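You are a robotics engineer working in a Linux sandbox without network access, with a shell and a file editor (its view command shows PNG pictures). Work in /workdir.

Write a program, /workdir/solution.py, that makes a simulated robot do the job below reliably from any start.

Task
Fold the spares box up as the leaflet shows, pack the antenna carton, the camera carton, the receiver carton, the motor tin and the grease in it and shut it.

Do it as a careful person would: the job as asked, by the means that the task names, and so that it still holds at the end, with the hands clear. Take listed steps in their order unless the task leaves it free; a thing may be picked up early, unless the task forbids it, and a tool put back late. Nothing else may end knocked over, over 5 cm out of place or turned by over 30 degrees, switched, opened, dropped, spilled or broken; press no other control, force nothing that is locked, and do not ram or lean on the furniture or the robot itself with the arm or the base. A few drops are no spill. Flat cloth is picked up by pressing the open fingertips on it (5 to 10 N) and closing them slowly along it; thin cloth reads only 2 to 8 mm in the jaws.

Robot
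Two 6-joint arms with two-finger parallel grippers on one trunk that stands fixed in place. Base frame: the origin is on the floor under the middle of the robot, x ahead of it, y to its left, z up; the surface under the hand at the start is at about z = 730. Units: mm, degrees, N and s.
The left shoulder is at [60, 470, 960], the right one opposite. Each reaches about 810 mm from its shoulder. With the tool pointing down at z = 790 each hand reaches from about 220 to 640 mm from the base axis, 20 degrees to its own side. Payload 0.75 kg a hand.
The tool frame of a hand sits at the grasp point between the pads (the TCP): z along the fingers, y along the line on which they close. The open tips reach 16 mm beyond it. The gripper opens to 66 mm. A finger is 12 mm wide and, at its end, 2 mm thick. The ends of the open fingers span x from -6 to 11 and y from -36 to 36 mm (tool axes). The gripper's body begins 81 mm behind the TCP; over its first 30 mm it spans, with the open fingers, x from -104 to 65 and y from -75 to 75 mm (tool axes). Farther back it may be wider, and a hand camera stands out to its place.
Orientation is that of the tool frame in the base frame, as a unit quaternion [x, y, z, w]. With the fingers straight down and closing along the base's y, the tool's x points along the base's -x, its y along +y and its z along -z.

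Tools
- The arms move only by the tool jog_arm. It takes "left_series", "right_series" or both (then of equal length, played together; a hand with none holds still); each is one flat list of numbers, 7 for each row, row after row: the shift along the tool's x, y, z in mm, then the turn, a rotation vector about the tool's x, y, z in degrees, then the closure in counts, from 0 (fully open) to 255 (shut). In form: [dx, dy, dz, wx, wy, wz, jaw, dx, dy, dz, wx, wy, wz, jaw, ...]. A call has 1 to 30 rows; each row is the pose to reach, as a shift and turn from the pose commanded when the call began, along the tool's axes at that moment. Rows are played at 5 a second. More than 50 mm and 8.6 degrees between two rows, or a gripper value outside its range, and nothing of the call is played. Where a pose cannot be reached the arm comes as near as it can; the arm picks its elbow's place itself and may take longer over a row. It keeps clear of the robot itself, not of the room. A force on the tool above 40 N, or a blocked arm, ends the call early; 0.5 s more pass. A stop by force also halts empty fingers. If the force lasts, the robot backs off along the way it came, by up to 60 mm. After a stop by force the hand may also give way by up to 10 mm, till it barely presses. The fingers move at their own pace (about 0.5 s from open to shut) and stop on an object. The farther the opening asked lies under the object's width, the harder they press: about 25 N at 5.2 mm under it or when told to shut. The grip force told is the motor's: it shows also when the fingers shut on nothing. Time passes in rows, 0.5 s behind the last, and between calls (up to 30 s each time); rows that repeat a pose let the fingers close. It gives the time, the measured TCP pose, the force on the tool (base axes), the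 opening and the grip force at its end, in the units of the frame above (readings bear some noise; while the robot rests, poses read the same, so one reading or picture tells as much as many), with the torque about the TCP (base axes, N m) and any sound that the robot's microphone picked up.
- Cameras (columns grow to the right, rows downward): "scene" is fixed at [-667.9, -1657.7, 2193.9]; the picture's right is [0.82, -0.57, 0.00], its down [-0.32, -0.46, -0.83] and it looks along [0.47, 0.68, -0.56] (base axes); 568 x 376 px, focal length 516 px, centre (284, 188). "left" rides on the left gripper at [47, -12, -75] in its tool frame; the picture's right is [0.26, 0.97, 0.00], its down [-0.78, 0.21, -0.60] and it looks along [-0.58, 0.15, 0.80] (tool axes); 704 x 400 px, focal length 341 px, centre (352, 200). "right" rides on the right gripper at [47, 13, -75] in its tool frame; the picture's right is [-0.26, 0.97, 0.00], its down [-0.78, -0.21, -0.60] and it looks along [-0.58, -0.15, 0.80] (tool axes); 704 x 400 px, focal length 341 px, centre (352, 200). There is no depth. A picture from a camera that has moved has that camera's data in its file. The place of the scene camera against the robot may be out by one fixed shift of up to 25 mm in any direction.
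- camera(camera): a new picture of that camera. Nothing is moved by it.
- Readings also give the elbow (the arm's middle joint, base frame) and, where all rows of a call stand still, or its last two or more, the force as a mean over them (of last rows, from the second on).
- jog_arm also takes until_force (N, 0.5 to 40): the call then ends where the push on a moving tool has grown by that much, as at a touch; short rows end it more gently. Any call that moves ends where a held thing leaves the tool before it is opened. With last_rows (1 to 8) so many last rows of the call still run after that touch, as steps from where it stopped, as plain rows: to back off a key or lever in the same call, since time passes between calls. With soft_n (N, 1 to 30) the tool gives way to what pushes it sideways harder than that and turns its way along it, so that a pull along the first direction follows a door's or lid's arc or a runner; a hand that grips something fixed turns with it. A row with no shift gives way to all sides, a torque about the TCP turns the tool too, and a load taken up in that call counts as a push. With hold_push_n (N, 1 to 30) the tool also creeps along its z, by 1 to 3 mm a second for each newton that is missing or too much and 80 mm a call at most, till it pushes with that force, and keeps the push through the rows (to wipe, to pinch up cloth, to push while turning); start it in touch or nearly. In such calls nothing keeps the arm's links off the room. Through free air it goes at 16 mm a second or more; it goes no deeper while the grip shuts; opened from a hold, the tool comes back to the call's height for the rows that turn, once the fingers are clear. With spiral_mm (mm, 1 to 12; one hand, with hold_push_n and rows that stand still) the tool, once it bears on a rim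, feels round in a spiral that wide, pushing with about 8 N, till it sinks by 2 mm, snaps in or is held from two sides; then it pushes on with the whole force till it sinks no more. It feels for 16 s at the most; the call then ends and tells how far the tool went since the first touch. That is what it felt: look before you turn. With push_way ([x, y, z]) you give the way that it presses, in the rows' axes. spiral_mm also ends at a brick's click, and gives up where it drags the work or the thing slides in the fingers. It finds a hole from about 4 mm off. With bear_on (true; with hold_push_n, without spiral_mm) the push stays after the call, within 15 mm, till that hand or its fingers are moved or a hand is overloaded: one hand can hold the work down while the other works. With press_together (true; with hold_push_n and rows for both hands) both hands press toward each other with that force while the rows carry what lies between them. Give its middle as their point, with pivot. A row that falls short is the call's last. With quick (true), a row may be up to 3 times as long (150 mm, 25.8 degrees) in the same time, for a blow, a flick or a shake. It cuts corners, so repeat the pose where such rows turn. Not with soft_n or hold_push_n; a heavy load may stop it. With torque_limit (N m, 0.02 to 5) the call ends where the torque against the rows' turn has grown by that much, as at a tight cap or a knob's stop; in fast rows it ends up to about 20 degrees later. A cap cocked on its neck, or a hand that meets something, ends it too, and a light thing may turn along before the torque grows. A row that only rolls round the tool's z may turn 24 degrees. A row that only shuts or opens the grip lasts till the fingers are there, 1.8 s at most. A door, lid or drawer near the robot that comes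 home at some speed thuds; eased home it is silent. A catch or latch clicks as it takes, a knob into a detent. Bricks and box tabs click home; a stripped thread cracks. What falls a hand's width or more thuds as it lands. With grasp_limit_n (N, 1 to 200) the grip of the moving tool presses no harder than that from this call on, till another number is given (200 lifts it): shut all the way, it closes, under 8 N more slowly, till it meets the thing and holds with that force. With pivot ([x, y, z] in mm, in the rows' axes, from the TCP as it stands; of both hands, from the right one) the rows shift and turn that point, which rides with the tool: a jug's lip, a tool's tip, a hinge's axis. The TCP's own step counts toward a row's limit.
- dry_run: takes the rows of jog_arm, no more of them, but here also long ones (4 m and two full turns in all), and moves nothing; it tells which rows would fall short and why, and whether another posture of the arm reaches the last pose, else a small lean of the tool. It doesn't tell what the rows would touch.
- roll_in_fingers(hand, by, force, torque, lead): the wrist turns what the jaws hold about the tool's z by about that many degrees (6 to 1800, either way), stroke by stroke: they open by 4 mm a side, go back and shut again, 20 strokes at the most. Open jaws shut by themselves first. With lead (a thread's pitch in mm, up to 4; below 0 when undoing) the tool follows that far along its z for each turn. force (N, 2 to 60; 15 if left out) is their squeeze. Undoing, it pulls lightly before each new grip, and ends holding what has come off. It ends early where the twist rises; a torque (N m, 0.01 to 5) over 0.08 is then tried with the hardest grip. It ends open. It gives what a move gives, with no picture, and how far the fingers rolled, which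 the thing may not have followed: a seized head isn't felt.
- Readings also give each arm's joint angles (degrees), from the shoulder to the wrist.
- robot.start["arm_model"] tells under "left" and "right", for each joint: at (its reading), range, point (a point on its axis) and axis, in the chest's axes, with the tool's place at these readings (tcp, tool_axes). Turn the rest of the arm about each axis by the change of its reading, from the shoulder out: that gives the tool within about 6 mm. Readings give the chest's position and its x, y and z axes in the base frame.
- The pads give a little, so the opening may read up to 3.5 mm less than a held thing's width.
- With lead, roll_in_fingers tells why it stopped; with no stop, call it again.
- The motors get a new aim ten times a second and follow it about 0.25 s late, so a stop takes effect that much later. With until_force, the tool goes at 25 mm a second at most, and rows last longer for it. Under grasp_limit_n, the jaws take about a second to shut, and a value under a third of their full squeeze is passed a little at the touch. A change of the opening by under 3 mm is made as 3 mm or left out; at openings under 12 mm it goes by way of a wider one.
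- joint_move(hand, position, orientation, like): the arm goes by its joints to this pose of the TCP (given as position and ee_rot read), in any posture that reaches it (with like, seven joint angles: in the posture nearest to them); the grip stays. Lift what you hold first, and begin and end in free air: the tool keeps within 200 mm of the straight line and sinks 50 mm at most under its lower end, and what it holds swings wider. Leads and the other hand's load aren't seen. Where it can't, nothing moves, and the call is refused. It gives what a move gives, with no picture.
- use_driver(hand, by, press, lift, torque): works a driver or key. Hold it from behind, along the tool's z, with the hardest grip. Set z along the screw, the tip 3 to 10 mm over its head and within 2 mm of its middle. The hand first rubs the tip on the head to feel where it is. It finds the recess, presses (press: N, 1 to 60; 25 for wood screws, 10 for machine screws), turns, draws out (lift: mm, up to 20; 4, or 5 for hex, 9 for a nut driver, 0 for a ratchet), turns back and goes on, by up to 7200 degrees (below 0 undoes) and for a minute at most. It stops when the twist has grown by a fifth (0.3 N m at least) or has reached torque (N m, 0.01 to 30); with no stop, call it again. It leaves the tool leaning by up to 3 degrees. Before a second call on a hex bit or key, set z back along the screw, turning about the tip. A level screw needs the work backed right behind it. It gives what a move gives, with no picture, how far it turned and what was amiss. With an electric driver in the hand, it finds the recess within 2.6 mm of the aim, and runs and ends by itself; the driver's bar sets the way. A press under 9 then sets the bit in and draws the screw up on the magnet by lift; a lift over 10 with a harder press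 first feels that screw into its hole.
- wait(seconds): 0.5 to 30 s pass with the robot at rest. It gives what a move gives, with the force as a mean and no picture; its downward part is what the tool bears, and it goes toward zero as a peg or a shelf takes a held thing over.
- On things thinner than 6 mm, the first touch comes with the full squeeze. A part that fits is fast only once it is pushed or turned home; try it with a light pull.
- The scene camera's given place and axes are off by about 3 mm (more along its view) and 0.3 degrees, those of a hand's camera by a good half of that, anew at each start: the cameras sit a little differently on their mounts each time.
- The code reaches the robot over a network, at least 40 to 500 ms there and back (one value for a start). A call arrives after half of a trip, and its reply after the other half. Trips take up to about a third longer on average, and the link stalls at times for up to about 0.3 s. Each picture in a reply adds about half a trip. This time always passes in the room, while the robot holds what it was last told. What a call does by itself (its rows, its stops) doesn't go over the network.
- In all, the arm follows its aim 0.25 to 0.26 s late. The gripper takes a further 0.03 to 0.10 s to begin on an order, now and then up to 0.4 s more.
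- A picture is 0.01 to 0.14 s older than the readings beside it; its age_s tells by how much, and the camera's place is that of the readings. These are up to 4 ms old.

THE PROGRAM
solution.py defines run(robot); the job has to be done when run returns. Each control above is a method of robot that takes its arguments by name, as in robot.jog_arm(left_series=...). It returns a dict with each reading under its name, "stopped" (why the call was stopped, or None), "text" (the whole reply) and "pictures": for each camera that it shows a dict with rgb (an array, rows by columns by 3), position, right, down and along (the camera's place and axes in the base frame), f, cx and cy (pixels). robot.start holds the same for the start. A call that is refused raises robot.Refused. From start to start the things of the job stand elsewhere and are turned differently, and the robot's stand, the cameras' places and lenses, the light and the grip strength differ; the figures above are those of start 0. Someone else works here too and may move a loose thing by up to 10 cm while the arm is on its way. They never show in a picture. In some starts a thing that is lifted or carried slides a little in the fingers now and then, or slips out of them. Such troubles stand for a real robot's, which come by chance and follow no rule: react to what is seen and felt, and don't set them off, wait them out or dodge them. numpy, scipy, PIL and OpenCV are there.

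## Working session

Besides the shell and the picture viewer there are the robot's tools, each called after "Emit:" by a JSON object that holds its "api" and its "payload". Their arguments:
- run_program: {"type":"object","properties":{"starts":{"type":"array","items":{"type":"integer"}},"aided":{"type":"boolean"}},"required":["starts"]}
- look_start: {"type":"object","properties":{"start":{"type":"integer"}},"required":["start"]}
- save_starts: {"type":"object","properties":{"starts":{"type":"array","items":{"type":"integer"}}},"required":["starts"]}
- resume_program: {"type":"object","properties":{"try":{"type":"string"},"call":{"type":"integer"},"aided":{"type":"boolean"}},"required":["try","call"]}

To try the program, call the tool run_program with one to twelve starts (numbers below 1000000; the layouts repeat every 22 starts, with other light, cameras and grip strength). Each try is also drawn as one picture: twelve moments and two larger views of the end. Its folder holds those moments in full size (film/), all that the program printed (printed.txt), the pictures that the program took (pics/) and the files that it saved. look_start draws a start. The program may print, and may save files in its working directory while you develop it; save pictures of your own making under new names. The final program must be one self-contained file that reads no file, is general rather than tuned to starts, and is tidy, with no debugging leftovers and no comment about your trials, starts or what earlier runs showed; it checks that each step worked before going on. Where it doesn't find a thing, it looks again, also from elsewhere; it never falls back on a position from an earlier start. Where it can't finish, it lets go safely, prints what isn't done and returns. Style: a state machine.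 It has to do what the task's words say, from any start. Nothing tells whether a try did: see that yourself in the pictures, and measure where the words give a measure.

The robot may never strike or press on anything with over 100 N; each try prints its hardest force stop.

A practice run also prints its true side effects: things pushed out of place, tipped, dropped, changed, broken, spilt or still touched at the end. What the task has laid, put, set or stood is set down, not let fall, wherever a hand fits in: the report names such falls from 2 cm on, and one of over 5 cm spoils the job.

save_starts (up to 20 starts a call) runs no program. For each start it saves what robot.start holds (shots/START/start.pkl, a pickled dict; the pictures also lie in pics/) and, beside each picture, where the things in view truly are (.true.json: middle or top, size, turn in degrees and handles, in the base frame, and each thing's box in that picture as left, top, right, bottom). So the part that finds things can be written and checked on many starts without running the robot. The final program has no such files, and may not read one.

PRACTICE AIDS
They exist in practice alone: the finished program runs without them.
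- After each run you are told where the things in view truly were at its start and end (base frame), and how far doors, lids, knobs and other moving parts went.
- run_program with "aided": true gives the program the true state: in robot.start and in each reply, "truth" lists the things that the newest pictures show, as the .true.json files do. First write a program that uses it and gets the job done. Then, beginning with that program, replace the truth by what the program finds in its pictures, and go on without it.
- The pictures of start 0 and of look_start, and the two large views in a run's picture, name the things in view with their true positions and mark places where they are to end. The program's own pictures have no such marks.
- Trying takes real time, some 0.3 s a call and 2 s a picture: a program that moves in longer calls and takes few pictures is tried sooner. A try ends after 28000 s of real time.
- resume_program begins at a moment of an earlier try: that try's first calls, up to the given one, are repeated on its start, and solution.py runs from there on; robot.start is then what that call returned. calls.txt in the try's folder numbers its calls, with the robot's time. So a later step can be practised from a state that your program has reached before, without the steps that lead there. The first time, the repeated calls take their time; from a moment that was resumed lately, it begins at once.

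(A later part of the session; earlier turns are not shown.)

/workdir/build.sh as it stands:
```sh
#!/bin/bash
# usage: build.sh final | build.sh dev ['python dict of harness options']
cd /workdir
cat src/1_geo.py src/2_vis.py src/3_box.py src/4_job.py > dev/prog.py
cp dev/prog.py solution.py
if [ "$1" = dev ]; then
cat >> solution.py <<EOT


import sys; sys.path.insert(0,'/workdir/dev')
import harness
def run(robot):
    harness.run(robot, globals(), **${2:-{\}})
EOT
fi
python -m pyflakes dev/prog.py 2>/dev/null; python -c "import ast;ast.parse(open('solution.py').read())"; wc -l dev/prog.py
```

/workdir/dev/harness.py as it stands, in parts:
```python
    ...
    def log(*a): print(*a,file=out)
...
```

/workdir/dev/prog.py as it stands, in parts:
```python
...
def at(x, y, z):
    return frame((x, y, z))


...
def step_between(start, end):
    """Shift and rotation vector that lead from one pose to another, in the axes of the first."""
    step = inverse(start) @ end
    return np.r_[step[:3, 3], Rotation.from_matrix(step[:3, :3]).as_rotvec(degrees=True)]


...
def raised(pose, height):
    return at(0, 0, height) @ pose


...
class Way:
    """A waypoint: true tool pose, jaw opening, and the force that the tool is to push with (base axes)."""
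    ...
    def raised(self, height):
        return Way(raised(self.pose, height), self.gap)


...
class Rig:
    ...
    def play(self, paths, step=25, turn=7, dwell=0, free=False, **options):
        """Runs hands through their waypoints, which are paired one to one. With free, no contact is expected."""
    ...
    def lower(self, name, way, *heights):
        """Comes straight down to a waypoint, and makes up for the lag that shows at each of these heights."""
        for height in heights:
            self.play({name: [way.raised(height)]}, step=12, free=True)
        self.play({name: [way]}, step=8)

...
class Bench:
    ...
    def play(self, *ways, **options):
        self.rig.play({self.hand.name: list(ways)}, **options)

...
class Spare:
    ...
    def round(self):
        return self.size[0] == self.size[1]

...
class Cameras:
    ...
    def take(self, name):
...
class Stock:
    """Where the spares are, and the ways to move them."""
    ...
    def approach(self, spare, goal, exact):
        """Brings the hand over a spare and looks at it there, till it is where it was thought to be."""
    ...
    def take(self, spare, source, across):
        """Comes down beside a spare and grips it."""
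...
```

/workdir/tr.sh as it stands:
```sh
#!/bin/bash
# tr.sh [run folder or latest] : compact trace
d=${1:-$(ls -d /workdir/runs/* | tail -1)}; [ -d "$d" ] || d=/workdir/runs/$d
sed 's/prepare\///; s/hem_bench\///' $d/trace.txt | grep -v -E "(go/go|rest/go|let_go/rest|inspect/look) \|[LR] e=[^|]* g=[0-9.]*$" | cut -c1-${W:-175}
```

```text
truly, at the start (base frame, mm): spares box middle [369.0, 60.0, 731.0], turned -78.0 degrees; antenna carton middle [406.0, -144.0, 740.0], turned -11.0 degrees; spares box inside top [371.0, 60.0, 733.0], turned -78.0 degrees; camera carton middle [626.0, 300.0, 740.0], turned -178.0 degrees; receiver carton middle [427.0, 270.0, 739.0], turned 29.0 degrees; motor tin middle [581.0, -152.0, 741.0], turned 175.0 degrees; grease middle [481.0, -224.0, 740.0], turned -106.0 degrees; spares box left side middle [347.0, 167.0, 731.0], turned to 0.0 degrees (shut 90.0, open 0.0); spares box left back ear middle [429.0, 184.0, 731.0], turned to 0.0 degrees (shut 90.0, open 0.0); spares box left front ear middle [262.0, 149.0, 731.0], turned to -0.0 degrees (shut 90.0, open 0.0); spares box back wall middle [451.0, 77.0, 731.0], turned to -0.0 degrees (shut 90.0, open 0.0); spares box left lid wing middle [511.0, 190.0, 731.0], turned to 0.0 degrees (shut 90.0, open 0.0); spares box front wall middle [286.0, 43.0, 731.0], turned to -0.0 degrees (shut 90.0, open 0.0); spares box lid middle [529.0, 94.0, 731.0], turned to -0.0 degrees (shut 90.0, open 0.0); spares box wall top middle [261.0, 37.0, 731.0], turned to -0.0 degrees (shut 90.0, open 0.0); spares box inner wall middle [236.0, 32.0, 731.0], turned to -0.0 degrees (shut 90.0, open 0.0)
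truly, at the end (base frame, mm): spares box middle [328.0, -37.0, 731.0], turned 1.0 degrees; spares box inside top [328.0, -35.0, 733.0], turned 1.0 degrees; race tray middle [368.0, -380.0, 742.0], turned -90.0 degrees; spares box wall top middle [329.0, -96.0, 777.0], turned to 82.1 degrees (shut 90.0, open 0.0); spares box front wall middle [329.0, -99.0, 754.0], turned to 89.4 degrees (shut 90.0, open 0.0); spares box inner wall middle [329.0, -92.0, 755.0], turned to 96.9 degrees (shut 90.0, open 0.0); spares box left front ear middle [271.0, -96.0, 754.0], turned to 89.6 degrees (shut 90.0, open 0.0); spares box lid flap middle [329.0, -87.0, 753.0], turned to 84.6 degrees (shut 90.0, open 0.0); spares box lid middle [328.0, -30.0, 774.0], turned to 95.0 degrees (shut 90.0, open 0.0); spares box back wall middle [327.0, 25.0, 754.0], turned to 87.4 degrees (shut 90.0, open 0.0); spares box left side middle [242.0, -38.0, 754.0], turned to 89.9 degrees (shut 90.0, open 0.0); spares box left lid wing middle [249.0, -33.0, 758.0], turned to 99.3 degrees (shut 90.0, open 0.0); spares box right side middle [415.0, -36.0, 754.0], turned to 89.8 degrees (shut 90.0, open 0.0); spares box right lid wing middle [407.0, -31.0, 758.0], turned to 99.4 degrees (shut 90.0, open 0.0); spares box left back ear middle [266.0, 21.0, 754.0], turned to 89.7 degrees (shut 90.0, open 0.0)
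truly, parts that move: spares box left side turns from 90 (shut) to 0 (open) degrees: 0 at the start, -0.1 to 161.2 on the way, 89.9 at the end; spares box left back ear turns from 90 (shut) to 0 (open) degrees: 0 at the start, -78.8 to 172 on the way, 89.7 at the end; spares box left front ear turns from 90 (shut) to 0 (open) degrees: -0 at the start, -78.8 to 151.2 on the way, 89.6 at the end; spares box back wall turns from 90 (shut) to 0 (open) degrees: -0 at the start, -0.2 to 90.8 on the way, 87.4 at the end; spares box left lid wing turns from 90 (shut) to 0 (open) degrees: 0 at the start, 0 to 172 on the way, 99.3 at the end; spares box front wall turns from 90 (shut) to 0 (open) degrees: -0 at the start, -0.1 to 90.7 on the way, 89.4 at the end; spares box lid turns from 90 (shut) to 0 (open) degrees: -0 at the start, -0.4 to 95 on the way, 95 at the end; spares box wall top turns from 90 (shut) to 0 (open) degrees: -0 at the start, -0 to 97.4 on the way, 82.1 at the end
#392 Trouble while trying to crease the lid's flap: stopped in row 6 (left hand): the force on the tool passed its limit at 40 N (the readings are from aft
#626 The box is folded, packed and shut.
DONE t=1385 CAL1 CLE6 SID4 EAR7 HEM5 FLA5 WIN3 PAC6 SHU3

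start 19: the program ran to its end; ended at 1353 s after 580 calls; force stops 0; side effects: none; picture: runs/067_start19/film.png
truly, at the start (base frame, mm): spares box middle [326.0, 54.0, 731.0], turned -91.0 degrees; antenna carton middle [598.0, -90.0, 740.0], turned -66.0 degrees; spares box inside top [328.0, 54.0, 733.0], turned -91.0 degrees; camera carton middle [560.0, 242.0, 740.0], turned 8.0 degrees; receiver carton middle [599.0, 350.0, 739.0], turned -111.0 degrees; motor tin middle [402.0, -124.0, 741.0], turned 3.0 degrees; grease middle [403.0, -221.0, 740.0], turned 28.0 degrees; spares box right side middle [323.0, -55.0, 731.0], turned to 0.0 degrees (shut 90.0, open 0.0); spares box right back ear middle [407.0, -57.0, 731.0], turned to 0.0 degrees (shut 90.0, open 0.0); spares box right front ear middle [237.0, -53.0, 731.0], turned to -0.0 degrees (shut 90.0, open 0.0); spares box left side middle [329.0, 163.0, 731.0], turned to 0.0 degrees (shut 90.0, open 0.0); spares box left front ear middle [242.0, 165.0, 731.0], turned to -0.0 degrees (shut 90.0, open 0.0); spares box left back ear middle [412.0, 161.0, 731.0], turned to 0.0 degrees (shut 90.0, open 0.0); spares box right lid wing middle [490.0, -48.0, 731.0], turned to 0.0 degrees (shut 90.0, open 0.0); spares box front wall middle [242.0, 56.0, 731.0], turned to -0.0 degrees (shut 90.0, open 0.0); spares box back wall middle [410.0, 52.0, 731.0], turned to -0.0 degrees (shut 90.0, open 0.0)
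truly, at the end (base frame, mm): spares box middle [327.0, -23.0, 731.0], turned 0.0 degrees; antenna carton middle [308.0, -26.0, 743.0], turned -93.0 degrees; spares box inside top [327.0, -21.0, 733.0], turned 0.0 degrees; camera carton middle [387.0, -50.0, 743.0], turned -3.0 degrees; receiver carton middle [338.0, -45.0, 742.0], turned -92.0 degrees; motor tin middle [447.0, -318.0, 741.0], turned 3.0 degrees; grease middle [529.0, -340.0, 740.0], turned 28.0 degrees; spares box lid flap middle [328.0, 205.0, 748.0], turned to 63.9 degrees (shut 90.0, open 0.0); race tray middle [318.0, -380.0, 742.0], turned -90.0 degrees; spares box left lid wing middle [248.0, 143.0, 748.0], turned to 100.0 degrees (shut 90.0, open 0.0); spares box right lid wing middle [407.0, 143.0, 748.0], turned to 100.1 degrees (shut 90.0, open 0.0); spares box lid middle [328.0, 140.0, 731.0], turned to 0.0 degrees (shut 90.0, open 0.0); spares box wall top middle [327.0, -82.0, 776.0], turned to 94.0 degrees (shut 90.0, open 0.0); spares box front wall middle [327.0, -85.0, 754.0], turned to 89.4 degrees (shut 90.0, open 0.0); spares box inner wall middle [327.0, -78.0, 754.0], turned to 85.0 degrees (shut 90.0, open 0.0); spares box back wall middle [327.0, 61.0, 731.0], turned to -0.0 degrees (shut 90.0, open 0.0)
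truly, parts that move: spares box right side turns from 90 (shut) to 0 (open) degrees: 0 at the start, 0 to 161.7 on the way, 89.8 at the end; spares box right back ear turns from 90 (shut) to 0 (open) degrees: 0 at the start, -78.9 to 172 on the way, 92.1 at the end; spares box right front ear turns from 90 (shut) to 0 (open) degrees: -0 at the start, -78.9 to 151.4 on the way, 89.6 at the end; spares box left side turns from 90 (shut) to 0 (open) degrees: 0 at the start, 0 to 161.8 on the way, 90.1 at the end; spares box left front ear turns from 90 (shut) to 0 (open) degrees: -0 at the start, -78.9 to 149.9 on the way, 89.6 at the end; spares box left back ear turns from 90 (shut) to 0 (open) degrees: 0 at the start, -78.9 to 172 on the way, 91.4 at the end; spares box right lid wing turns from 90 (shut) to 0 (open) degrees: 0 at the start, 0 to 172 on the way, 100.1 at the end; spares box front wall turns from 90 (shut) to 0 (open) degrees: -0 at the start, -0 to 90.6 on the way, 89.4 at the end
#525 Trouble while trying to pack the spares: the fingers did not get down beside the camera carton
#541 Trouble while trying to pack the spares: the fingers did not get down beside the camera carton
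#555 Trouble while trying to pack the spares: the fingers did not get down beside the camera carton
#578 Trouble while trying to pack the spares: the fingers did not get down beside the antenna carton
#580 Not done: pack the spares; shut the lid
PACK t=1352 CAL1 CLE4 SID3 EAR7 HEM5 FLA3 WIN5 PAC9
```

```bash
cd /workdir; W=170 ./tr.sh 067_start19 | sed -n '/== PACK 0/,$p' | grep -v "inspect/look\|peer/look" | cut -c1-175 | head -120
```

```text
== PACK 0 at call 458
#462 1086s bring/carry/go |R e=[0.8 -0.5 -0.4] F=[2 1 4] g=36.3
#463 1089s bring/carry |R e=[-0.7 -2.1 -2.6] F=[-1 -1 4] g=2.0 box=[468 5 731]@180
#464 1094s bring/carry |R e=[1.1 -0.1 -1.5] F=[-4 -8 2] g=2.0 box=[330 -30 733]@90/1
#465 1096s bring/carry |R e=[0.3 0.3 0.1] F=[0 -0 -5] g=30.0
  #468 fit trust=0.994 0.1s err=[0.5 1.3 -0.2] LFE:83/90 RFE:83/90 LBE:98/92 WT:91/94 IW:89/85 FLAP:61/64 LW:96/100
#470 1113s move/approach/go |R e=[-1.3 -1.5 -1.5] F=[-2 -1 2] g=65.9
  #471 antenna carton [467 -423 730] err=[-0.6 -2.1] 0
#472 1115s move/take/go |R e=[0.0 -0.5 -0.4] F=[-6 -0 1] g=39.9
#473 1116s move/take/lower |R e=[0.9 -0.1 1.2] F=[2 -0 2] g=39.9
#474 1117s move/take/lower |R e=[0.8 -0.0 0.2] F=[2 1 3] g=39.9
#475 1119s move/take/lower |R e=[-1.6 -0.1 -0.0] F=[-0 0 3] g=39.9
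#476 1120s pack/move/take |R e=[-0.1 0.0 -0.3] F=[2 -0 2] g=22.5
#477 1122s pack/move |R e=[-0.5 1.2 -1.3] F=[-0 0 -6] g=22.5 antenna=[466 -418 806]@-64
#478 1128s pack/move |R e=[-0.5 -0.2 -1.0] F=[-3 -9 0] g=22.5 antenna=[277 -26 809]@-89
#479 1129s pack/move/lower |R e=[1.4 1.1 0.4] F=[1 2 3] g=22.5 antenna=[279 -25 795]@-90
#480 1131s pack/move/lower |R e=[0.4 0.4 -0.9] F=[1 2 3] g=22.5 antenna=[278 -25 780]@-89
#481 1132s pack/move/lower |R e=[0.2 0.1 0.5] F=[1 1 2] g=22.5 antenna=[277 -26 769]@-89
#482 1133s pack/move/lower |R e=[-0.1 0.0 1.4] F=[1 1 7] g=22.5 box=[330 -30 731]@90 antenna=[277 -26 743]@-89
#483 1136s pack/move |R e=[-0.7 -0.8 0.4] F=[-0 0 -5] g=28.6
== PACK 1 at call 483
  #485 fit trust=0.996 0.1s err=[-0.5 0.2 -0.3] LFE:83/90 RFE:81/90 LBE:98/92 WT:90/94 IW:89/85 FLAP:60/64 LW:96/100
  #485 antenna carton [278 -27 733] err=[0.9 0.2] -1
#487 1150s move/approach/go |L e=[-1.5 3.8 -1.2] F=[-5 3 2] g=65.9
  #488 camera carton [563 241 730] err=[2.0 -0.0] 0
#489 1152s move/take/go |L e=[1.9 2.3 1.5] F=[-8 3 2] g=62.0
#490 1153s move/take/lower |L e=[-0.5 1.5 -1.8] F=[-5 2 2] g=62.0
#491 1154s move/take/lower |L e=[1.2 -0.5 1.7] F=[-1 1 3] g=62.0
#492 1156s move/take/lower |L e=[-0.7 0.5 -0.5] F=[-2 1 2] g=62.0
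#493 1157s pack/move/take |L e=[-0.1 -0.3 -0.6] F=[-0 -1 2] g=44.9
#494 1159s pack/move |L e=[1.2 0.2 0.4] F=[3 -2 -4] g=44.9 camera=[561 241 809]@8
#495 1164s pack/move |L e=[-1.2 -1.6 -1.2] F=[-8 12 0] g=44.9 camera=[369 -57 810]@0
#496 1165s pack/move/lower |L e=[-0.7 -0.2 -1.3] F=[2 -3 2] g=44.9 camera=[369 -55 796]@0
#497 1166s pack/move/lower |L e=[-0.3 -1.1 1.3] F=[1 -2 2] g=44.9 camera=[370 -56 785]@0
#498 1168s pack/move/lower |L e=[-0.5 -0.5 1.0] F=[1 -1 3] g=44.9 camera=[369 -55 771]@0
#499 1169s pack/move/lower |L e=[-0.4 0.1 0.7] F=[-2 4 2] g=44.9 camera=[370 -55 744]@0
#500 1172s pack/move |L e=[1.2 -0.2 1.9] F=[0 -2 -4] g=51.0
== PACK 2 at call 500
  #502 fit trust=0.992 0.1s err=[0.8 -1.2 0.3] LFE:84/90 RFE:84/90 LBE:98/92 WT:90/94 IW:89/85 FLAP:59/64 LW:96/100
  #502 antenna carton [280 -28 733] err=[-0.6 0.3] 1
  #502 camera carton [374 -57 733] err=[1.0 0.4] 0
#503 1183s move/approach/go |L e=[-0.7 3.4 -1.2] F=[-0 -1 2] g=65.0
  #504 receiver carton [604 350 730] err=[3.0 2.8] 0
#505 1185s move/take/go |L e=[-0.2 1.9 -1.2] F=[-9 2 1] g=50.1
#506 1186s move/take/lower |L e=[-1.1 1.2 -1.1] F=[-4 1 3] g=50.1
#507 1188s move/take/lower |L e=[-1.8 0.2 -2.2] F=[2 -1 4] g=50.1
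#508 1189s move/take/lower |L e=[-5.5 1.2 -3.4] F=[-8 3 2] g=50.1
#509 1191s pack/move/take |L e=[-4.6 -0.0 -3.6] F=[-7 2 4] g=32.3 receiver=[596 351 739]@-111
#510 1193s pack/move |L e=[-2.4 -0.1 -0.5] F=[3 0 -4] g=32.3 receiver=[597 349 806]@-111
#511 1198s pack/move |L e=[-2.9 -0.1 -0.8] F=[-6 13 0] g=32.3 receiver=[316 -48 809]@-90/1
#512 1200s pack/move/lower |L e=[-0.4 0.6 -2.3] F=[-1 1 4] g=32.3 receiver=[319 -47 793]@-90/1
#513 1201s pack/move/lower |L e=[0.1 0.2 0.0] F=[-0 0 2] g=32.3 receiver=[319 -47 782]@-90/1
#514 1202s pack/move/lower |L e=[-0.3 0.6 -0.8] F=[-0 2 3] g=32.3 receiver=[319 -47 768]@-90/1
#515 1204s pack/move/lower |L e=[1.1 -1.5 0.7] F=[0 0 3] g=32.3 receiver=[320 -49 743]@-90/1
#516 1206s pack/move |L e=[1.1 -2.1 1.8] F=[4 -6 -4] g=39.3 camera=[384 -55 743]@0
== PACK 3 at call 516
  #518 fit trust=0.992 0.1s err=[-0.7 0.9 -0.0] LFE:84/90 RFE:84/90 LBE:98/92 WT:90/94 IW:89/85 FLAP:58/64 LW:96/100
  #518 antenna carton [279 -27 733] err=[0.9 0.3] -1
  #518 camera carton [387 -57 733] err=[1.9 -0.8] 0
  #518 receiver carton [323 -51 733] err=[1.3 -0.9] -2
#519 1216s move/approach/go |L e=[0.7 2.3 -6.4] F=[5 -6 1] g=64.3
  #520 camera carton [387 -57 733] err=[1.4 -0.2] 2
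#521 1223s move/take/go |L e=[2.5 -2.6 9.8] F=[5 -10 -2] g=55.3
#522 1224s move/take/lower |L e=[0.4 -0.4 0.2] F=[1 -1 3] g=55.3
#523 1226s move/take/lower |L e=[-1.3 -2.9 2.4] F=[-9 13 3] g=55.2 box=[333 -31 731]@90 antenna=[280 -27 743]@-90 camera=[386 -56 743]@0 receiver=[323 -50 742]@-90
#524 1227s move/take/lower |L e=[0.6 -6.6 13.1] F=[-1 0 12] g=54.9 box=[338 -35 731]@90 antenna=[285 -30 743]@-89 camera=[392 -60 744]@1/1 receiver=[328 -54 742]@-90
#525 1228s pack/move/take |L e=[1.0 -7.1 13.0] F=[-6 9 19] g=54.7
PRINT Trouble while trying to pack the spares: the fingers did not get down beside the camera carton
#526 1230s let_go |L e=[0.6 -1.8 2.8] F=[10 -15 -3] g=55.3
== PACK 4 at call 527
  #529 fit trust=0.991 0.1s err=[0.5 -0.5 -0.0] LFE:84/90 RFE:84/90 LBE:98/92 WT:90/94 IW:89/85 FLAP:58/64 LW:95/100
  #531 camera carton [395 -63 733] err=[1.2 -0.0] 1
== PACK 5 at call 531
  #533 fit trust=0.991 0.1s err=[-0.3 0.4 -0.0] LFE:84/90 RFE:82/90 LBE:98/92 WT:88/94 IW:89/85 FLAP:60/64 LW:95/100
  #533 antenna carton [289 -33 733] err=[0.9 -0.5] 0
  #533 camera carton [395 -63 733] err=[1.6 -0.8] 1
  #533 receiver carton [331 -56 733] err=[0.1 -0.0] -1
#534 1250s move/approach/go |L e=[-0.1 -0.6 0.7] F=[1 -1 3] g=65.2
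  #535 camera carton [394 -62 733] err=[0.1 0.1] 0
#536 1258s move/take/go |L e=[0.8 2.1 0.6] F=[-6 10 1] g=62.3
#537 1259s move/take/go |L e=[0.4 0.3 -0.3] F=[-7 10 1] g=62.3
#538 1260s move/take/lower |L e=[-1.0 0.5 -0.2] F=[0 -2 3] g=62.3
#539 1261s move/take/lower |L e=[-0.6 -3.7 4.9] F=[-8 9 6] g=62.2 box=[345 -38 732]@90 antenna=[291 -33 743]@-90 camera=[397 -63 743]@0 receiver=[334 -56 742]@-91
#540 1263s move/take/lower |L e=[1.7 -6.6 13.1] F=[-4 4 13] g=61.9 box=[352 -41 731]@90 antenna=[298 -36 743]@-90 camera=[404 -66 744]@0/1 receiver=[342 -60 742]@-90
#541 1264s pack/move/take |L e=[2.0 -6.9 12.9] F=[-4 5 18] g=61.6
PRINT Trouble while trying to pack the spares: the fingers did not get down beside the camera carton
#542 1266s let_go |L e=[-1.1 0.4 -4.5] F=[8 -11 -3] g=62.3
== PACK 6 at call 543
  #545 fit trust=0.991 0.1s err=[0.1 -0.1 -0.3] LFE:82/90 RFE:82/90 LBE:98/92 WT:87/94 IW:89/85 FLAP:60/64 LW:95/100
  #547 camera carton [406 -67 733] err=[1.3 -0.7] 1
#548 1282s move/approach/go |L e=[-1.1 1.0 -1.3] F=[-0 -1 3] g=65.2
  #549 camera carton [405 -67 733] err=[0.4 -0.4] -1
#550 1290s move/take/go |L e=[2.0 1.3 1.5] F=[-7 10 1] g=62.3
#551 1292s move/take/go |L e=[2.1 0.1 0.1] F=[-9 12 1] g=62.3
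#552 1293s move/take/lower |L e=[1.9 0.2 2.5] F=[-6 9 6] g=62.3
#553 1294s move/take/lower |L e=[6.2 -4.4 16.8] F=[-6 9 14] g=62.2 box=[354 -45 736]@89/3 antenna=[301 -39 750]@-90/3 camera=[406 -70 745]@-1/3 receiver=[344 -63 747]@-91
#554 1296s move/take/lower |L e=[22.7 -3.8 27.9] F=[-3 7 22] g=62.7 box=[362 -45 777]@90/32 antenna=[325 -39 816]@-90/33 camera=[421 -71 754]@-1/32 receiver=[361 -64 791]
#555 1297s park/move/take |L e=[22.3 -4.0 27.7] F=[-2 10 26] g=62.2 antenna=[336 -40 807]@-91/32
PRINT Trouble while trying to pack the spares: the fingers did not get down beside the camera carton
#556 1299s let_go |L e=[-6.9 0.9 -12.5] F=[10 -12 -4] g=62.3 box=[361 -54 731]@100 antenna=[342 -52 743]@-85 camera=[426 -68 743]@10 receiver=[374 -70 742]@-84
== PACK 7 at call 557
#558 1308s bring/carry/go |R e=[2.3 0.2 1.2] F=[1 2 2] g=35.6
#559 1309s bring/carry/go |R e=[2.2 0.1 0.7] F=[6 6 0] g=35.6
#560 1310s bring/carry/go |R e=[0.1 -1.2 -0.7] F=[9 10 -3] g=35.6
#561 1312s bring/carry |R e=[-1.8 -1.0 -3.2] F=[-4 -3 3] g=2.0 box=[348 -39 731]@90 antenna=[329 -42 743]@-93 camera=[408 -66 743]@-3 receiver=[359 -60 742]@-92 LBE=91
#562 1314s bring/carry |R e=[-0.4 -0.0 -1.8] F=[11 13 -6] g=2.0 box=[327 -24 733]@90 antenna=[307 -27 744]@-93 camera=[387 -51 745]@-3 receiver=[338 -45 743]@-92
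#563 1317s bring/carry |R e=[-0.7 0.2 -0.2] F=[-1 -1 -5] g=30.0 box=[326 -24 731]@90 camera=[387 -51 743]@-3
  #566 fit trust=0.991 0.1s err=[0.6 -0.4 -0.4] LS:87/90 LFE:82/90 RFE:83/90 LBE:98/91 WT:87/94 IW:89/85 FLAP:59/64 LW:96/100
  #568 camera carton [389 -53 733] err=[-0.2 -0.0] 1
== PACK 8 at call 568
  #570 fit trust=0.991 0.1s err=[-0.2 0.1 -0.4] LS:87/90 LFE:82/90 RFE:83/90 LBE:98/91 WT:87/94 IW:89/85 FLAP:58/64 LW:96/100
  #570 antenna carton [311 -29 733] err=[1.5 0.2] 1
  #570 camera carton [390 -53 733] err=[0.8 0.4] 3
  #570 receiver carton [341 -47 733] err=[0.8 0.2] 1
#572 1339s move/approach/go |R e=[-1.3 -2.1 -4.1] F=[-2 -4 1] g=65.7
  #573 antenna carton [309 -29 733] err=[-0.4 0.2] -1
#574 1341s move/take/go |R e=[2.4 -0.2 0.9] F=[-4 -7 2] g=31.6
#575 1343s move/take/lower |R e=[1.6 0.2 0.6] F=[2 2 3] g=31.6
#576 1344s move/take/lower |R e=[-0.4 1.3 0.4] F=[2 2 2] g=31.6
#577 1345s move/take/lower |R e=[-0.0 2.0 9.2] F=[-4 -8 16] g=31.4
```

```bash
cd /workdir; f(){ W=170 ./tr.sh 067_start$1 | awk -v a=$2 -v b=$3 '{n=$1; sub("#","",n); if($1~/^#/){cur=n+0}; if(cur>=a&&cur<=b)print}' | grep -v "inspect/look\|peer/look" | sed 's/ LFE:.*//' | cut -c1-165; echo; }; f 14 449 464; f 14 528 541; f 17 536 545; f 17 575 596;  f 2 500 513
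```

```text
  #449 antenna carton [425 -407 730] err=[0.7 -1.0] 0
#450 962s move/take/go |R e=[1.2 -0.4 0.5] F=[1 0 3] g=39.9
#451 963s move/take/lower |R e=[0.5 -0.6 0.8] F=[3 1 2] g=39.9
#452 964s move/take/lower |R e=[0.5 -0.2 -0.9] F=[2 -1 3] g=39.9
#453 965s move/take/lower |R e=[0.8 -0.2 0.6] F=[3 1 3] g=39.9
#454 967s pack/move/take |R e=[0.7 -0.2 0.3] F=[-2 -0 4] g=22.4
#455 969s pack/move |R e=[-1.0 0.0 -1.6] F=[1 0 -5] g=22.4 antenna=[422 -405 803]@-82
#456 974s pack/move |R e=[-3.1 -1.1 -0.1] F=[-5 -8 1] g=22.4 antenna=[271 -23 803]@-90/1
#457 975s pack/move/lower |R e=[1.0 0.0 -0.6] F=[2 2 2] g=22.4 antenna=[276 -22 789]@-90/1
#458 976s pack/move/lower |R e=[1.3 0.1 0.1] F=[0 2 3] g=22.4 antenna=[276 -22 775]@-90/1
#459 977s pack/move/lower |R e=[0.4 -1.9 -1.4] F=[-0 -3 3] g=22.4 antenna=[275 -24 761]@-90
#460 978s pack/move/lower |R e=[0.3 0.3 7.5] F=[-5 -9 16] g=22.4 antenna=[275 -22 743]@-90
PRINT Trouble while trying to pack the spares: the antenna carton came down on something
#461 984s let_go/put_back/go |R e=[1.6 0.5 0.8] F=[2 1 3] g=22.4 antenna=[425 -405 749]@-82
#462 984s let_go/put_back/go |R e=[1.1 0.5 -0.1] F=[1 0 1] g=22.4
#463 985s let_go/put_back/press |R e=[-0.8 0.4 -0.4] F=[0 0 2] g=22.4 antenna=[422 -405 743]@-82
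#464 986s let_go/put_back/press |R e=[-0.2 0.1 1.4] F=[-1 -1 9] g=22.4 antenna=[422 -405 740]@-81

#528 1108s move/take/lower |R e=[0.6 0.6 0.5] F=[2 1 3] g=61.9
#529 1109s move/take/lower |R e=[0.1 0.5 -0.1] F=[1 -0 2] g=61.9
#530 1110s move/take/lower |R e=[-0.0 -0.3 0.2] F=[2 0 3] g=61.9
#531 1111s pack/move/take |R e=[-0.5 -0.3 -0.4] F=[0 0 7] g=44.4
#532 1113s pack/move |R e=[-0.9 -0.8 -1.7] F=[-0 0 -6] g=44.4 motor=[400 -302 807]@-5/1
#533 1117s pack/move |R e=[-2.8 0.2 -1.6] F=[-7 -10 0] g=44.4 motor=[368 -9 802]@-8
#534 1118s pack/move/lower |R e=[-0.4 1.0 -0.4] F=[2 1 3] g=44.4 motor=[371 -8 789]@-9
#535 1119s pack/move/lower |R e=[1.2 -0.1 0.6] F=[1 2 2] g=33.9 motor=[379 -9 748]@-8/6
#536 1120s pack/move/lower |R e=[1.4 -0.2 13.2] F=[2 5 1] g=33.9 STOPPED stopped in row 1 (right hand): the held thing left the tool; the commanded pose  motor=[378 
PRINT Trouble while trying to pack the spares: stopped in row 1 (right hand): the held thing left the tool; the commanded pose is now the measured one
#537 1122s let_go/put_back |R e=[0.3 -0.1 0.1] F=[3 4 -0] g=54.9
#538 1124s let_go |R e=[2.4 2.5 11.4] F=[0 0 -4] g=54.9
#539 1124s let_go/rest/swing |L e=[-2.6 1.3 5.4] F=[-3 1 -3] g=64.0
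#541 1129s let_go/rest/swing |R e=[-4.2 -2.8 6.1] F=[-6 -2 -2] g=54.9
== PACK 6 at call 541

#536 1127s move/approach/go |R e=[-2.0 -2.5 1.1] F=[1 0 2] g=65.5
  #537 motor tin [490 -336 730] err=[1.4 -3.5] 0
#538 1129s move/take/go |R e=[-0.4 2.9 -0.3] F=[-6 -2 2] g=61.6 motor=[558 -313 741]@-108
#539 1130s move/take/lower |R e=[0.6 -2.1 -0.4] F=[1 0 3] g=61.6
#540 1131s move/take/lower |R e=[0.1 -0.5 0.2] F=[1 -0 3] g=61.6
#541 1132s move/take/lower |R e=[-1.2 -0.5 -1.1] F=[-0 -1 3] g=61.6
#542 1134s pack/move/take |R e=[-1.2 -0.8 -1.7] F=[-1 -0 3] g=33.5
PRINT Trouble while trying to pack the spares: the motor tin is not well in the fingers
#543 1135s let_go/put_back |R e=[-0.5 -0.0 -0.8] F=[2 1 2] g=54.5
#544 1137s let_go |R e=[-0.9 1.6 0.4] F=[-0 -0 -5] g=54.5
== PACK 4 at call 545

#575 1201s move/take/lower |R e=[-1.6 -2.1 -3.0] F=[-5 -1 4] g=51.7
#576 1203s pack/move/take |R e=[-1.3 -2.1 -3.0] F=[-6 -2 3] g=34.9
#577 1204s pack/move |R e=[-1.2 -0.1 0.9] F=[1 0 -6] g=34.9 grease=[563 -384 808]@61/1
#578 1210s pack/move |R e=[-2.2 2.4 -2.0] F=[-5 -10 1] g=34.9 grease=[319 7 807]@60
#579 1211s pack/move/lower |R e=[0.7 0.4 0.5] F=[1 2 3] g=34.9 grease=[323 5 795]@60/1
#580 1212s pack/move/lower |R e=[1.1 -0.1 -0.5] F=[-0 -1 2] g=34.9 grease=[323 4 780]@60/1
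#581 1213s pack/move/lower |R e=[0.3 -2.2 0.5] F=[1 2 1] g=34.9 grease=[322 2 768]@60/1
#582 1215s pack/move/lower |R e=[0.3 -2.7 1.8] F=[-6 -10 9] g=34.9 grease=[322 1 743]@59
#583 1217s pack/move |R e=[1.6 -2.2 -0.9] F=[1 0 -4] g=40.9 motor=[385 -10 744]@-109
== PACK 7 at call 583
  #585 fit trust=0.995 0.1s err=[-0.0 0.3 0.0]
  #585 antenna carton [278 -27 733] err=[1.3 -1.1] 0
  #585 camera carton [376 -56 733] err=[2.0 -0.8] 0
  #585 receiver carton [320 -46 733] err=[1.7 -1.6] 0
  #585 motor tin [385 -6 733] err=[0.5 -0.8] 0
  #585 grease [323 5 733] err=[0.8 -1.4] 0
#586 1228s move/approach/go |R e=[1.0 -3.0 -3.0] F=[0 2 2] g=63.9
  #587 motor tin [385 -6 733] err=[-0.2 -0.3] 0
#588 1231s move/take/go |R e=[-0.6 1.4 -2.0] F=[-8 -11 -0] g=54.2
#589 1232s move/take/lower |R e=[0.2 -1.2 2.2] F=[1 2 4] g=54.2
#590 1233s move/take/lower |R e=[0.0 1.4 3.0] F=[-6 -10 4] g=54.0 camera=[375 -60 743]@180
#591 1234s move/take/lower |R e=[-1.6 4.8 11.4] F=[-9 -10 18] g=53.3 box=[335 -33 731]@89 antenna=[280 -29 743]@-91 camera=[377 -58 743]@180 receiver=[322 -48 742]@-
#592 1235s pack/move/take |R e=[-1.3 5.1 11.4] F=[-5 -5 23] g=53.3
PRINT Trouble while trying to pack the spares: the fingers did not get down beside the motor tin
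#593 1237s let_go |R e=[-1.4 0.2 -3.0] F=[1 2 -5] g=54.2
== PACK 8 at call 594
  #596 fit trust=0.993 0.1s err=[-0.5 0.2 0.2]

  #500 receiver carton [338 440 730] err=[-4.8 3.1] 0
#501 1045s move/take/go |L e=[-1.5 0.7 -1.4] F=[-5 0 2] g=50.3
#502 1046s move/take/lower |L e=[-1.0 0.2 -0.3] F=[2 -0 4] g=50.3
#503 1047s move/take/lower |L e=[-0.4 -0.1 -0.3] F=[-1 -0 3] g=50.3
#504 1048s move/take/lower |L e=[-0.2 0.0 0.3] F=[0 -1 3] g=50.3
#505 1049s pack/move/take |L e=[0.2 0.2 0.1] F=[-2 -0 3] g=32.0
#506 1051s pack/move |L e=[0.9 0.3 -1.4] F=[0 0 -5] g=32.0 receiver=[338 435 805]@-25/1
#507 1057s pack/move |L e=[-1.3 1.6 -0.9] F=[-7 13 -0] g=32.0 receiver=[316 -49 802]@-90/1
#508 1058s pack/move/lower |L e=[0.1 -1.2 -1.6] F=[-6 13 1] g=32.0 receiver=[317 -51 787]@-90/1
#509 1059s pack/move/lower |L e=[-0.1 -1.2 -0.8] F=[2 -1 3] g=32.0 receiver=[317 -51 774]@-90/1
#510 1060s pack/move/lower |L e=[-0.4 1.6 -0.4] F=[0 -1 2] g=32.0 receiver=[317 -48 761]@-91/1
#511 1061s pack/move/lower |L e=[0.6 0.8 6.8] F=[-6 12 12] g=32.4 box=[330 -38 731]@90 antenna=[278 -34 743]@89 camera=[368 -61 743]@0 receiver=[318 -49 742]@-90
PRINT Trouble while trying to pack the spares: the receiver carton came down on something
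#512 1067s let_go/put_back/go |L e=[1.4 0.2 1.9] F=[2 -1 4] g=32.4 receiver=[339 435 752]@-25
#513 1068s let_go/put_back/go |L e=[1.6 0.2 0.8] F=[2 -0 3] g=32.4
```

```bash
cd /workdir; cat dev/packstats.py; python dev/packstats.py 067 | cut -c1-200 | tail -60
```

```text
import sys,glob,re,pickle,numpy as np
sys.path.insert(0,'/workdir/dev')
from prog import *
np.set_printoptions(precision=1,suppress=True,linewidth=200)
rows={s.name:[] for s in SPARES}
for d in sorted(glob.glob('/workdir/runs/'+sys.argv[1]+'_*')):
    S=pickle.load(open(d+'/shots.pkl','rb'))
    L=open(d+'/trace.txt').read()
    m=re.search(r'== SHUT 0 at call (\d+)',L)
    if not m: continue
    T=[s for s in S if s['n']<=int(m.group(1))][-1]['T']; t=T['spares box']; box=on_table(*t['centre'][:2],t['yaw']+90)
    o=d.split('_')[-1].ljust(8)
    for s in SPARES:
        p=inverse(box)@on_table(*T[s.name]['centre'][:2],T[s.name]['yaw']); e=p[:2,3]-s.slot[:2]; rows[s.name].append(e)
        o+=f' {s.name[:4]} {e[0]:5.1f} {e[1]:5.1f} {0 if s.round else (yaw_of(p)+90+90*(s is CAMERA))%180-90:3.0f}'
    print(o)
for k,v in rows.items(): print(k,np.mean(v,0),np.std(v,0))
start0   ante  -1.9   0.1   0 came   2.7   3.6   0 rece   4.8   1.8   0 moto   0.7  -0.6   0 grea   2.8  -1.3   0
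start13  ante   1.0   1.0   0 came  -2.0   2.0   0 rece   4.0   2.0   0 moto  -2.0   0.0   0 grea   2.0  -1.0   0
start14  ante  -1.0   1.0  -1 came  -1.0   1.0   0 rece   1.0   0.0  -1 moto  -1.0  -3.0   0 grea  -1.0   0.0   0
start17  ante  -2.0   3.1   0 came   0.8  -1.4   0 rece   1.8   0.8   1 moto  -0.4   7.4   0 grea  -1.4  10.6   0
start18  ante   2.0  -1.0   0 came   2.0   1.0   0 rece  -1.0   0.0   0 moto   0.0  -3.0   0 grea  -2.0  -1.0   0
start2   ante  -2.0  -1.0  -2 came   0.0  -3.0  -2 rece   1.0   1.0   0 moto  -1.0  -2.0   0 grea  -2.0   0.0   0
start20  ante  -0.9  -0.9   1 came   3.7   0.6   1 rece   1.8  -0.2   0 moto   1.8  -1.5   0 grea   1.8  -1.3   0
start21  ante   1.9   0.9   0 came   0.3   1.4  -1 rece   2.2   2.2   0 moto  -0.7   1.6   0 grea  -0.8   1.4   0
start3   ante  -0.0  -1.0   0 came   2.0   3.0   0 rece   1.0   0.0   0 moto   0.0   0.0   0 grea   0.0   0.0   0
antenna carton [-0.3  0.2] [1.5 1.3]
camera carton [0.9 0.9] [1.7 1.9]
receiver carton [1.8 0.8] [1.6 0.9]
motor tin [-0.3 -0.1] [1. 3.]
grease [-0.1  0.8] [1.7 3.6]
```

```bash
cd /workdir; cat > dev/p_rel.py <<'E'
def move(self, spare, goal, exact):
    name, hand = spare.hand, self.rig.hands[spare.hand]
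    path, across = self.approach(spare, goal, exact)
    self.take(spare, path[0], across)
    off_centre = at(*step_between(path[0], hand.pose)[:3] * (1, 0, 1))
    path, shut = [pose @ off_centre for pose in path], across - 12
    self.rig.play({name: [Way(path[1], shut)]}, step=12)
    self.rig.play({name: [Way(pose, shut) for pose in path[2:-1]]}, step=22, turn=8, free=True)
    self.rig.lower(name, Way(raised(path[-1], -0.5), shut), *((54, 40, 27) if exact else (20,)))
    log('tool', np.round(hand.pose, 2).tolist(), hand.joints.round())
    self.cameras.take(name)
    self.rig.play({name: [Way(path[-1], across + 5)] * 3}, step=10)
    self.cameras.take(name)
    for z in (4, 8, 12, 20, 30):
        self.rig.play({name: [Way(raised(path[-1], z), across + 5)]}, step=10)
    self.cameras.take(name)
    raise SystemExit
Stock.move = move
E
./build.sh dev "dict(visits=14,troubles=4,patch='/workdir/dev/p_rel.py')"
```

```text
1807 dev/prog.py
```

Emit:
{"api": "resume_program", "payload": {"try": "067_start19", "call": 500, "aided": true}}

```text
start 19: the program ran to its end; ended at 1212 s after 24 calls; force stops 0; side effects: none; picture: runs/068_start19/film.png
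truly, at the start (base frame, mm): spares box middle [326.0, 54.0, 731.0], turned -91.0 degrees; antenna carton middle [598.0, -90.0, 740.0], turned -66.0 degrees; spares box inside top [328.0, 54.0, 733.0], turned -91.0 degrees; camera carton middle [560.0, 242.0, 740.0], turned 8.0 degrees; receiver carton middle [599.0, 350.0, 739.0], turned -111.0 degrees; motor tin middle [402.0, -124.0, 741.0], turned 3.0 degrees; grease middle [403.0, -221.0, 740.0], turned 28.0 degrees; spares box right side middle [323.0, -55.0, 731.0], turned to 0.0 degrees (shut 90.0, open 0.0); spares box right back ear middle [407.0, -57.0, 731.0], turned to 0.0 degrees (shut 90.0, open 0.0); spares box right front ear middle [237.0, -53.0, 731.0], turned to -0.0 degrees (shut 90.0, open 0.0); spares box left side middle [329.0, 163.0, 731.0], turned to 0.0 degrees (shut 90.0, open 0.0); spares box left front ear middle [242.0, 165.0, 731.0], turned to -0.0 degrees (shut 90.0, open 0.0); spares box left back ear middle [412.0, 161.0, 731.0], turned to 0.0 degrees (shut 90.0, open 0.0); spares box right lid wing middle [490.0, -48.0, 731.0], turned to 0.0 degrees (shut 90.0, open 0.0); spares box front wall middle [242.0, 56.0, 731.0], turned to -0.0 degrees (shut 90.0, open 0.0); spares box back wall middle [410.0, 52.0, 731.0], turned to -0.0 degrees (shut 90.0, open 0.0)
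truly, at the end (base frame, mm): spares box middle [327.0, -34.0, 731.0], turned 0.0 degrees; antenna carton middle [273.0, -29.0, 743.0], turned -90.0 degrees; spares box inside top [327.0, -32.0, 733.0], turned 0.0 degrees; camera carton middle [376.0, -59.0, 743.0], turned -3.0 degrees; receiver carton middle [316.0, -45.0, 742.0], turned -91.0 degrees; motor tin middle [447.0, -318.0, 741.0], turned 3.0 degrees; grease middle [529.0, -340.0, 740.0], turned 28.0 degrees; spares box wall top middle [327.0, -92.0, 776.0], turned to 94.1 degrees (shut 90.0, open 0.0); spares box inner wall middle [327.0, -89.0, 754.0], turned to 85.0 degrees (shut 90.0, open 0.0); spares box front wall middle [327.0, -96.0, 754.0], turned to 89.4 degrees (shut 90.0, open 0.0); spares box left side middle [240.0, -33.0, 754.0], turned to 90.1 degrees (shut 90.0, open 0.0); spares box left back ear middle [266.0, 24.0, 754.0], turned to 91.9 degrees (shut 90.0, open 0.0); spares box right side middle [413.0, -34.0, 754.0], turned to 89.8 degrees (shut 90.0, open 0.0); spares box right back ear middle [388.0, 23.0, 754.0], turned to 92.2 degrees (shut 90.0, open 0.0); spares box back wall middle [327.0, 50.0, 732.0], turned to 0.0 degrees (shut 90.0, open 0.0); spares box lid middle [328.0, 129.0, 732.0], turned to -0.0 degrees (shut 90.0, open 0.0)
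truly, parts that move: spares box right side turns from 90 (shut) to 0 (open) degrees: 0 at the start, 0 to 161.7 on the way, 89.8 at the end; spares box right back ear turns from 90 (shut) to 0 (open) degrees: 0 at the start, -78.9 to 172 on the way, 92.2 at the end; spares box right front ear turns from 90 (shut) to 0 (open) degrees: -0 at the start, -78.9 to 151.4 on the way, 89.6 at the end; spares box left side turns from 90 (shut) to 0 (open) degrees: 0 at the start, 0 to 161.8 on the way, 90.1 at the end; spares box left front ear turns from 90 (shut) to 0 (open) degrees: -0 at the start, -78.9 to 149.9 on the way, 89.6 at the end; spares box left back ear turns from 90 (shut) to 0 (open) degrees: 0 at the start, -78.9 to 172 on the way, 91.9 at the end; spares box right lid wing turns from 90 (shut) to 0 (open) degrees: 0 at the start, 0 to 172 on the way, 100.4 at the end; spares box front wall turns from 90 (shut) to 0 (open) degrees: -0 at the start, -0 to 90.6 on the way, 89.4 at the end
PACK t=1211 PAC1
```

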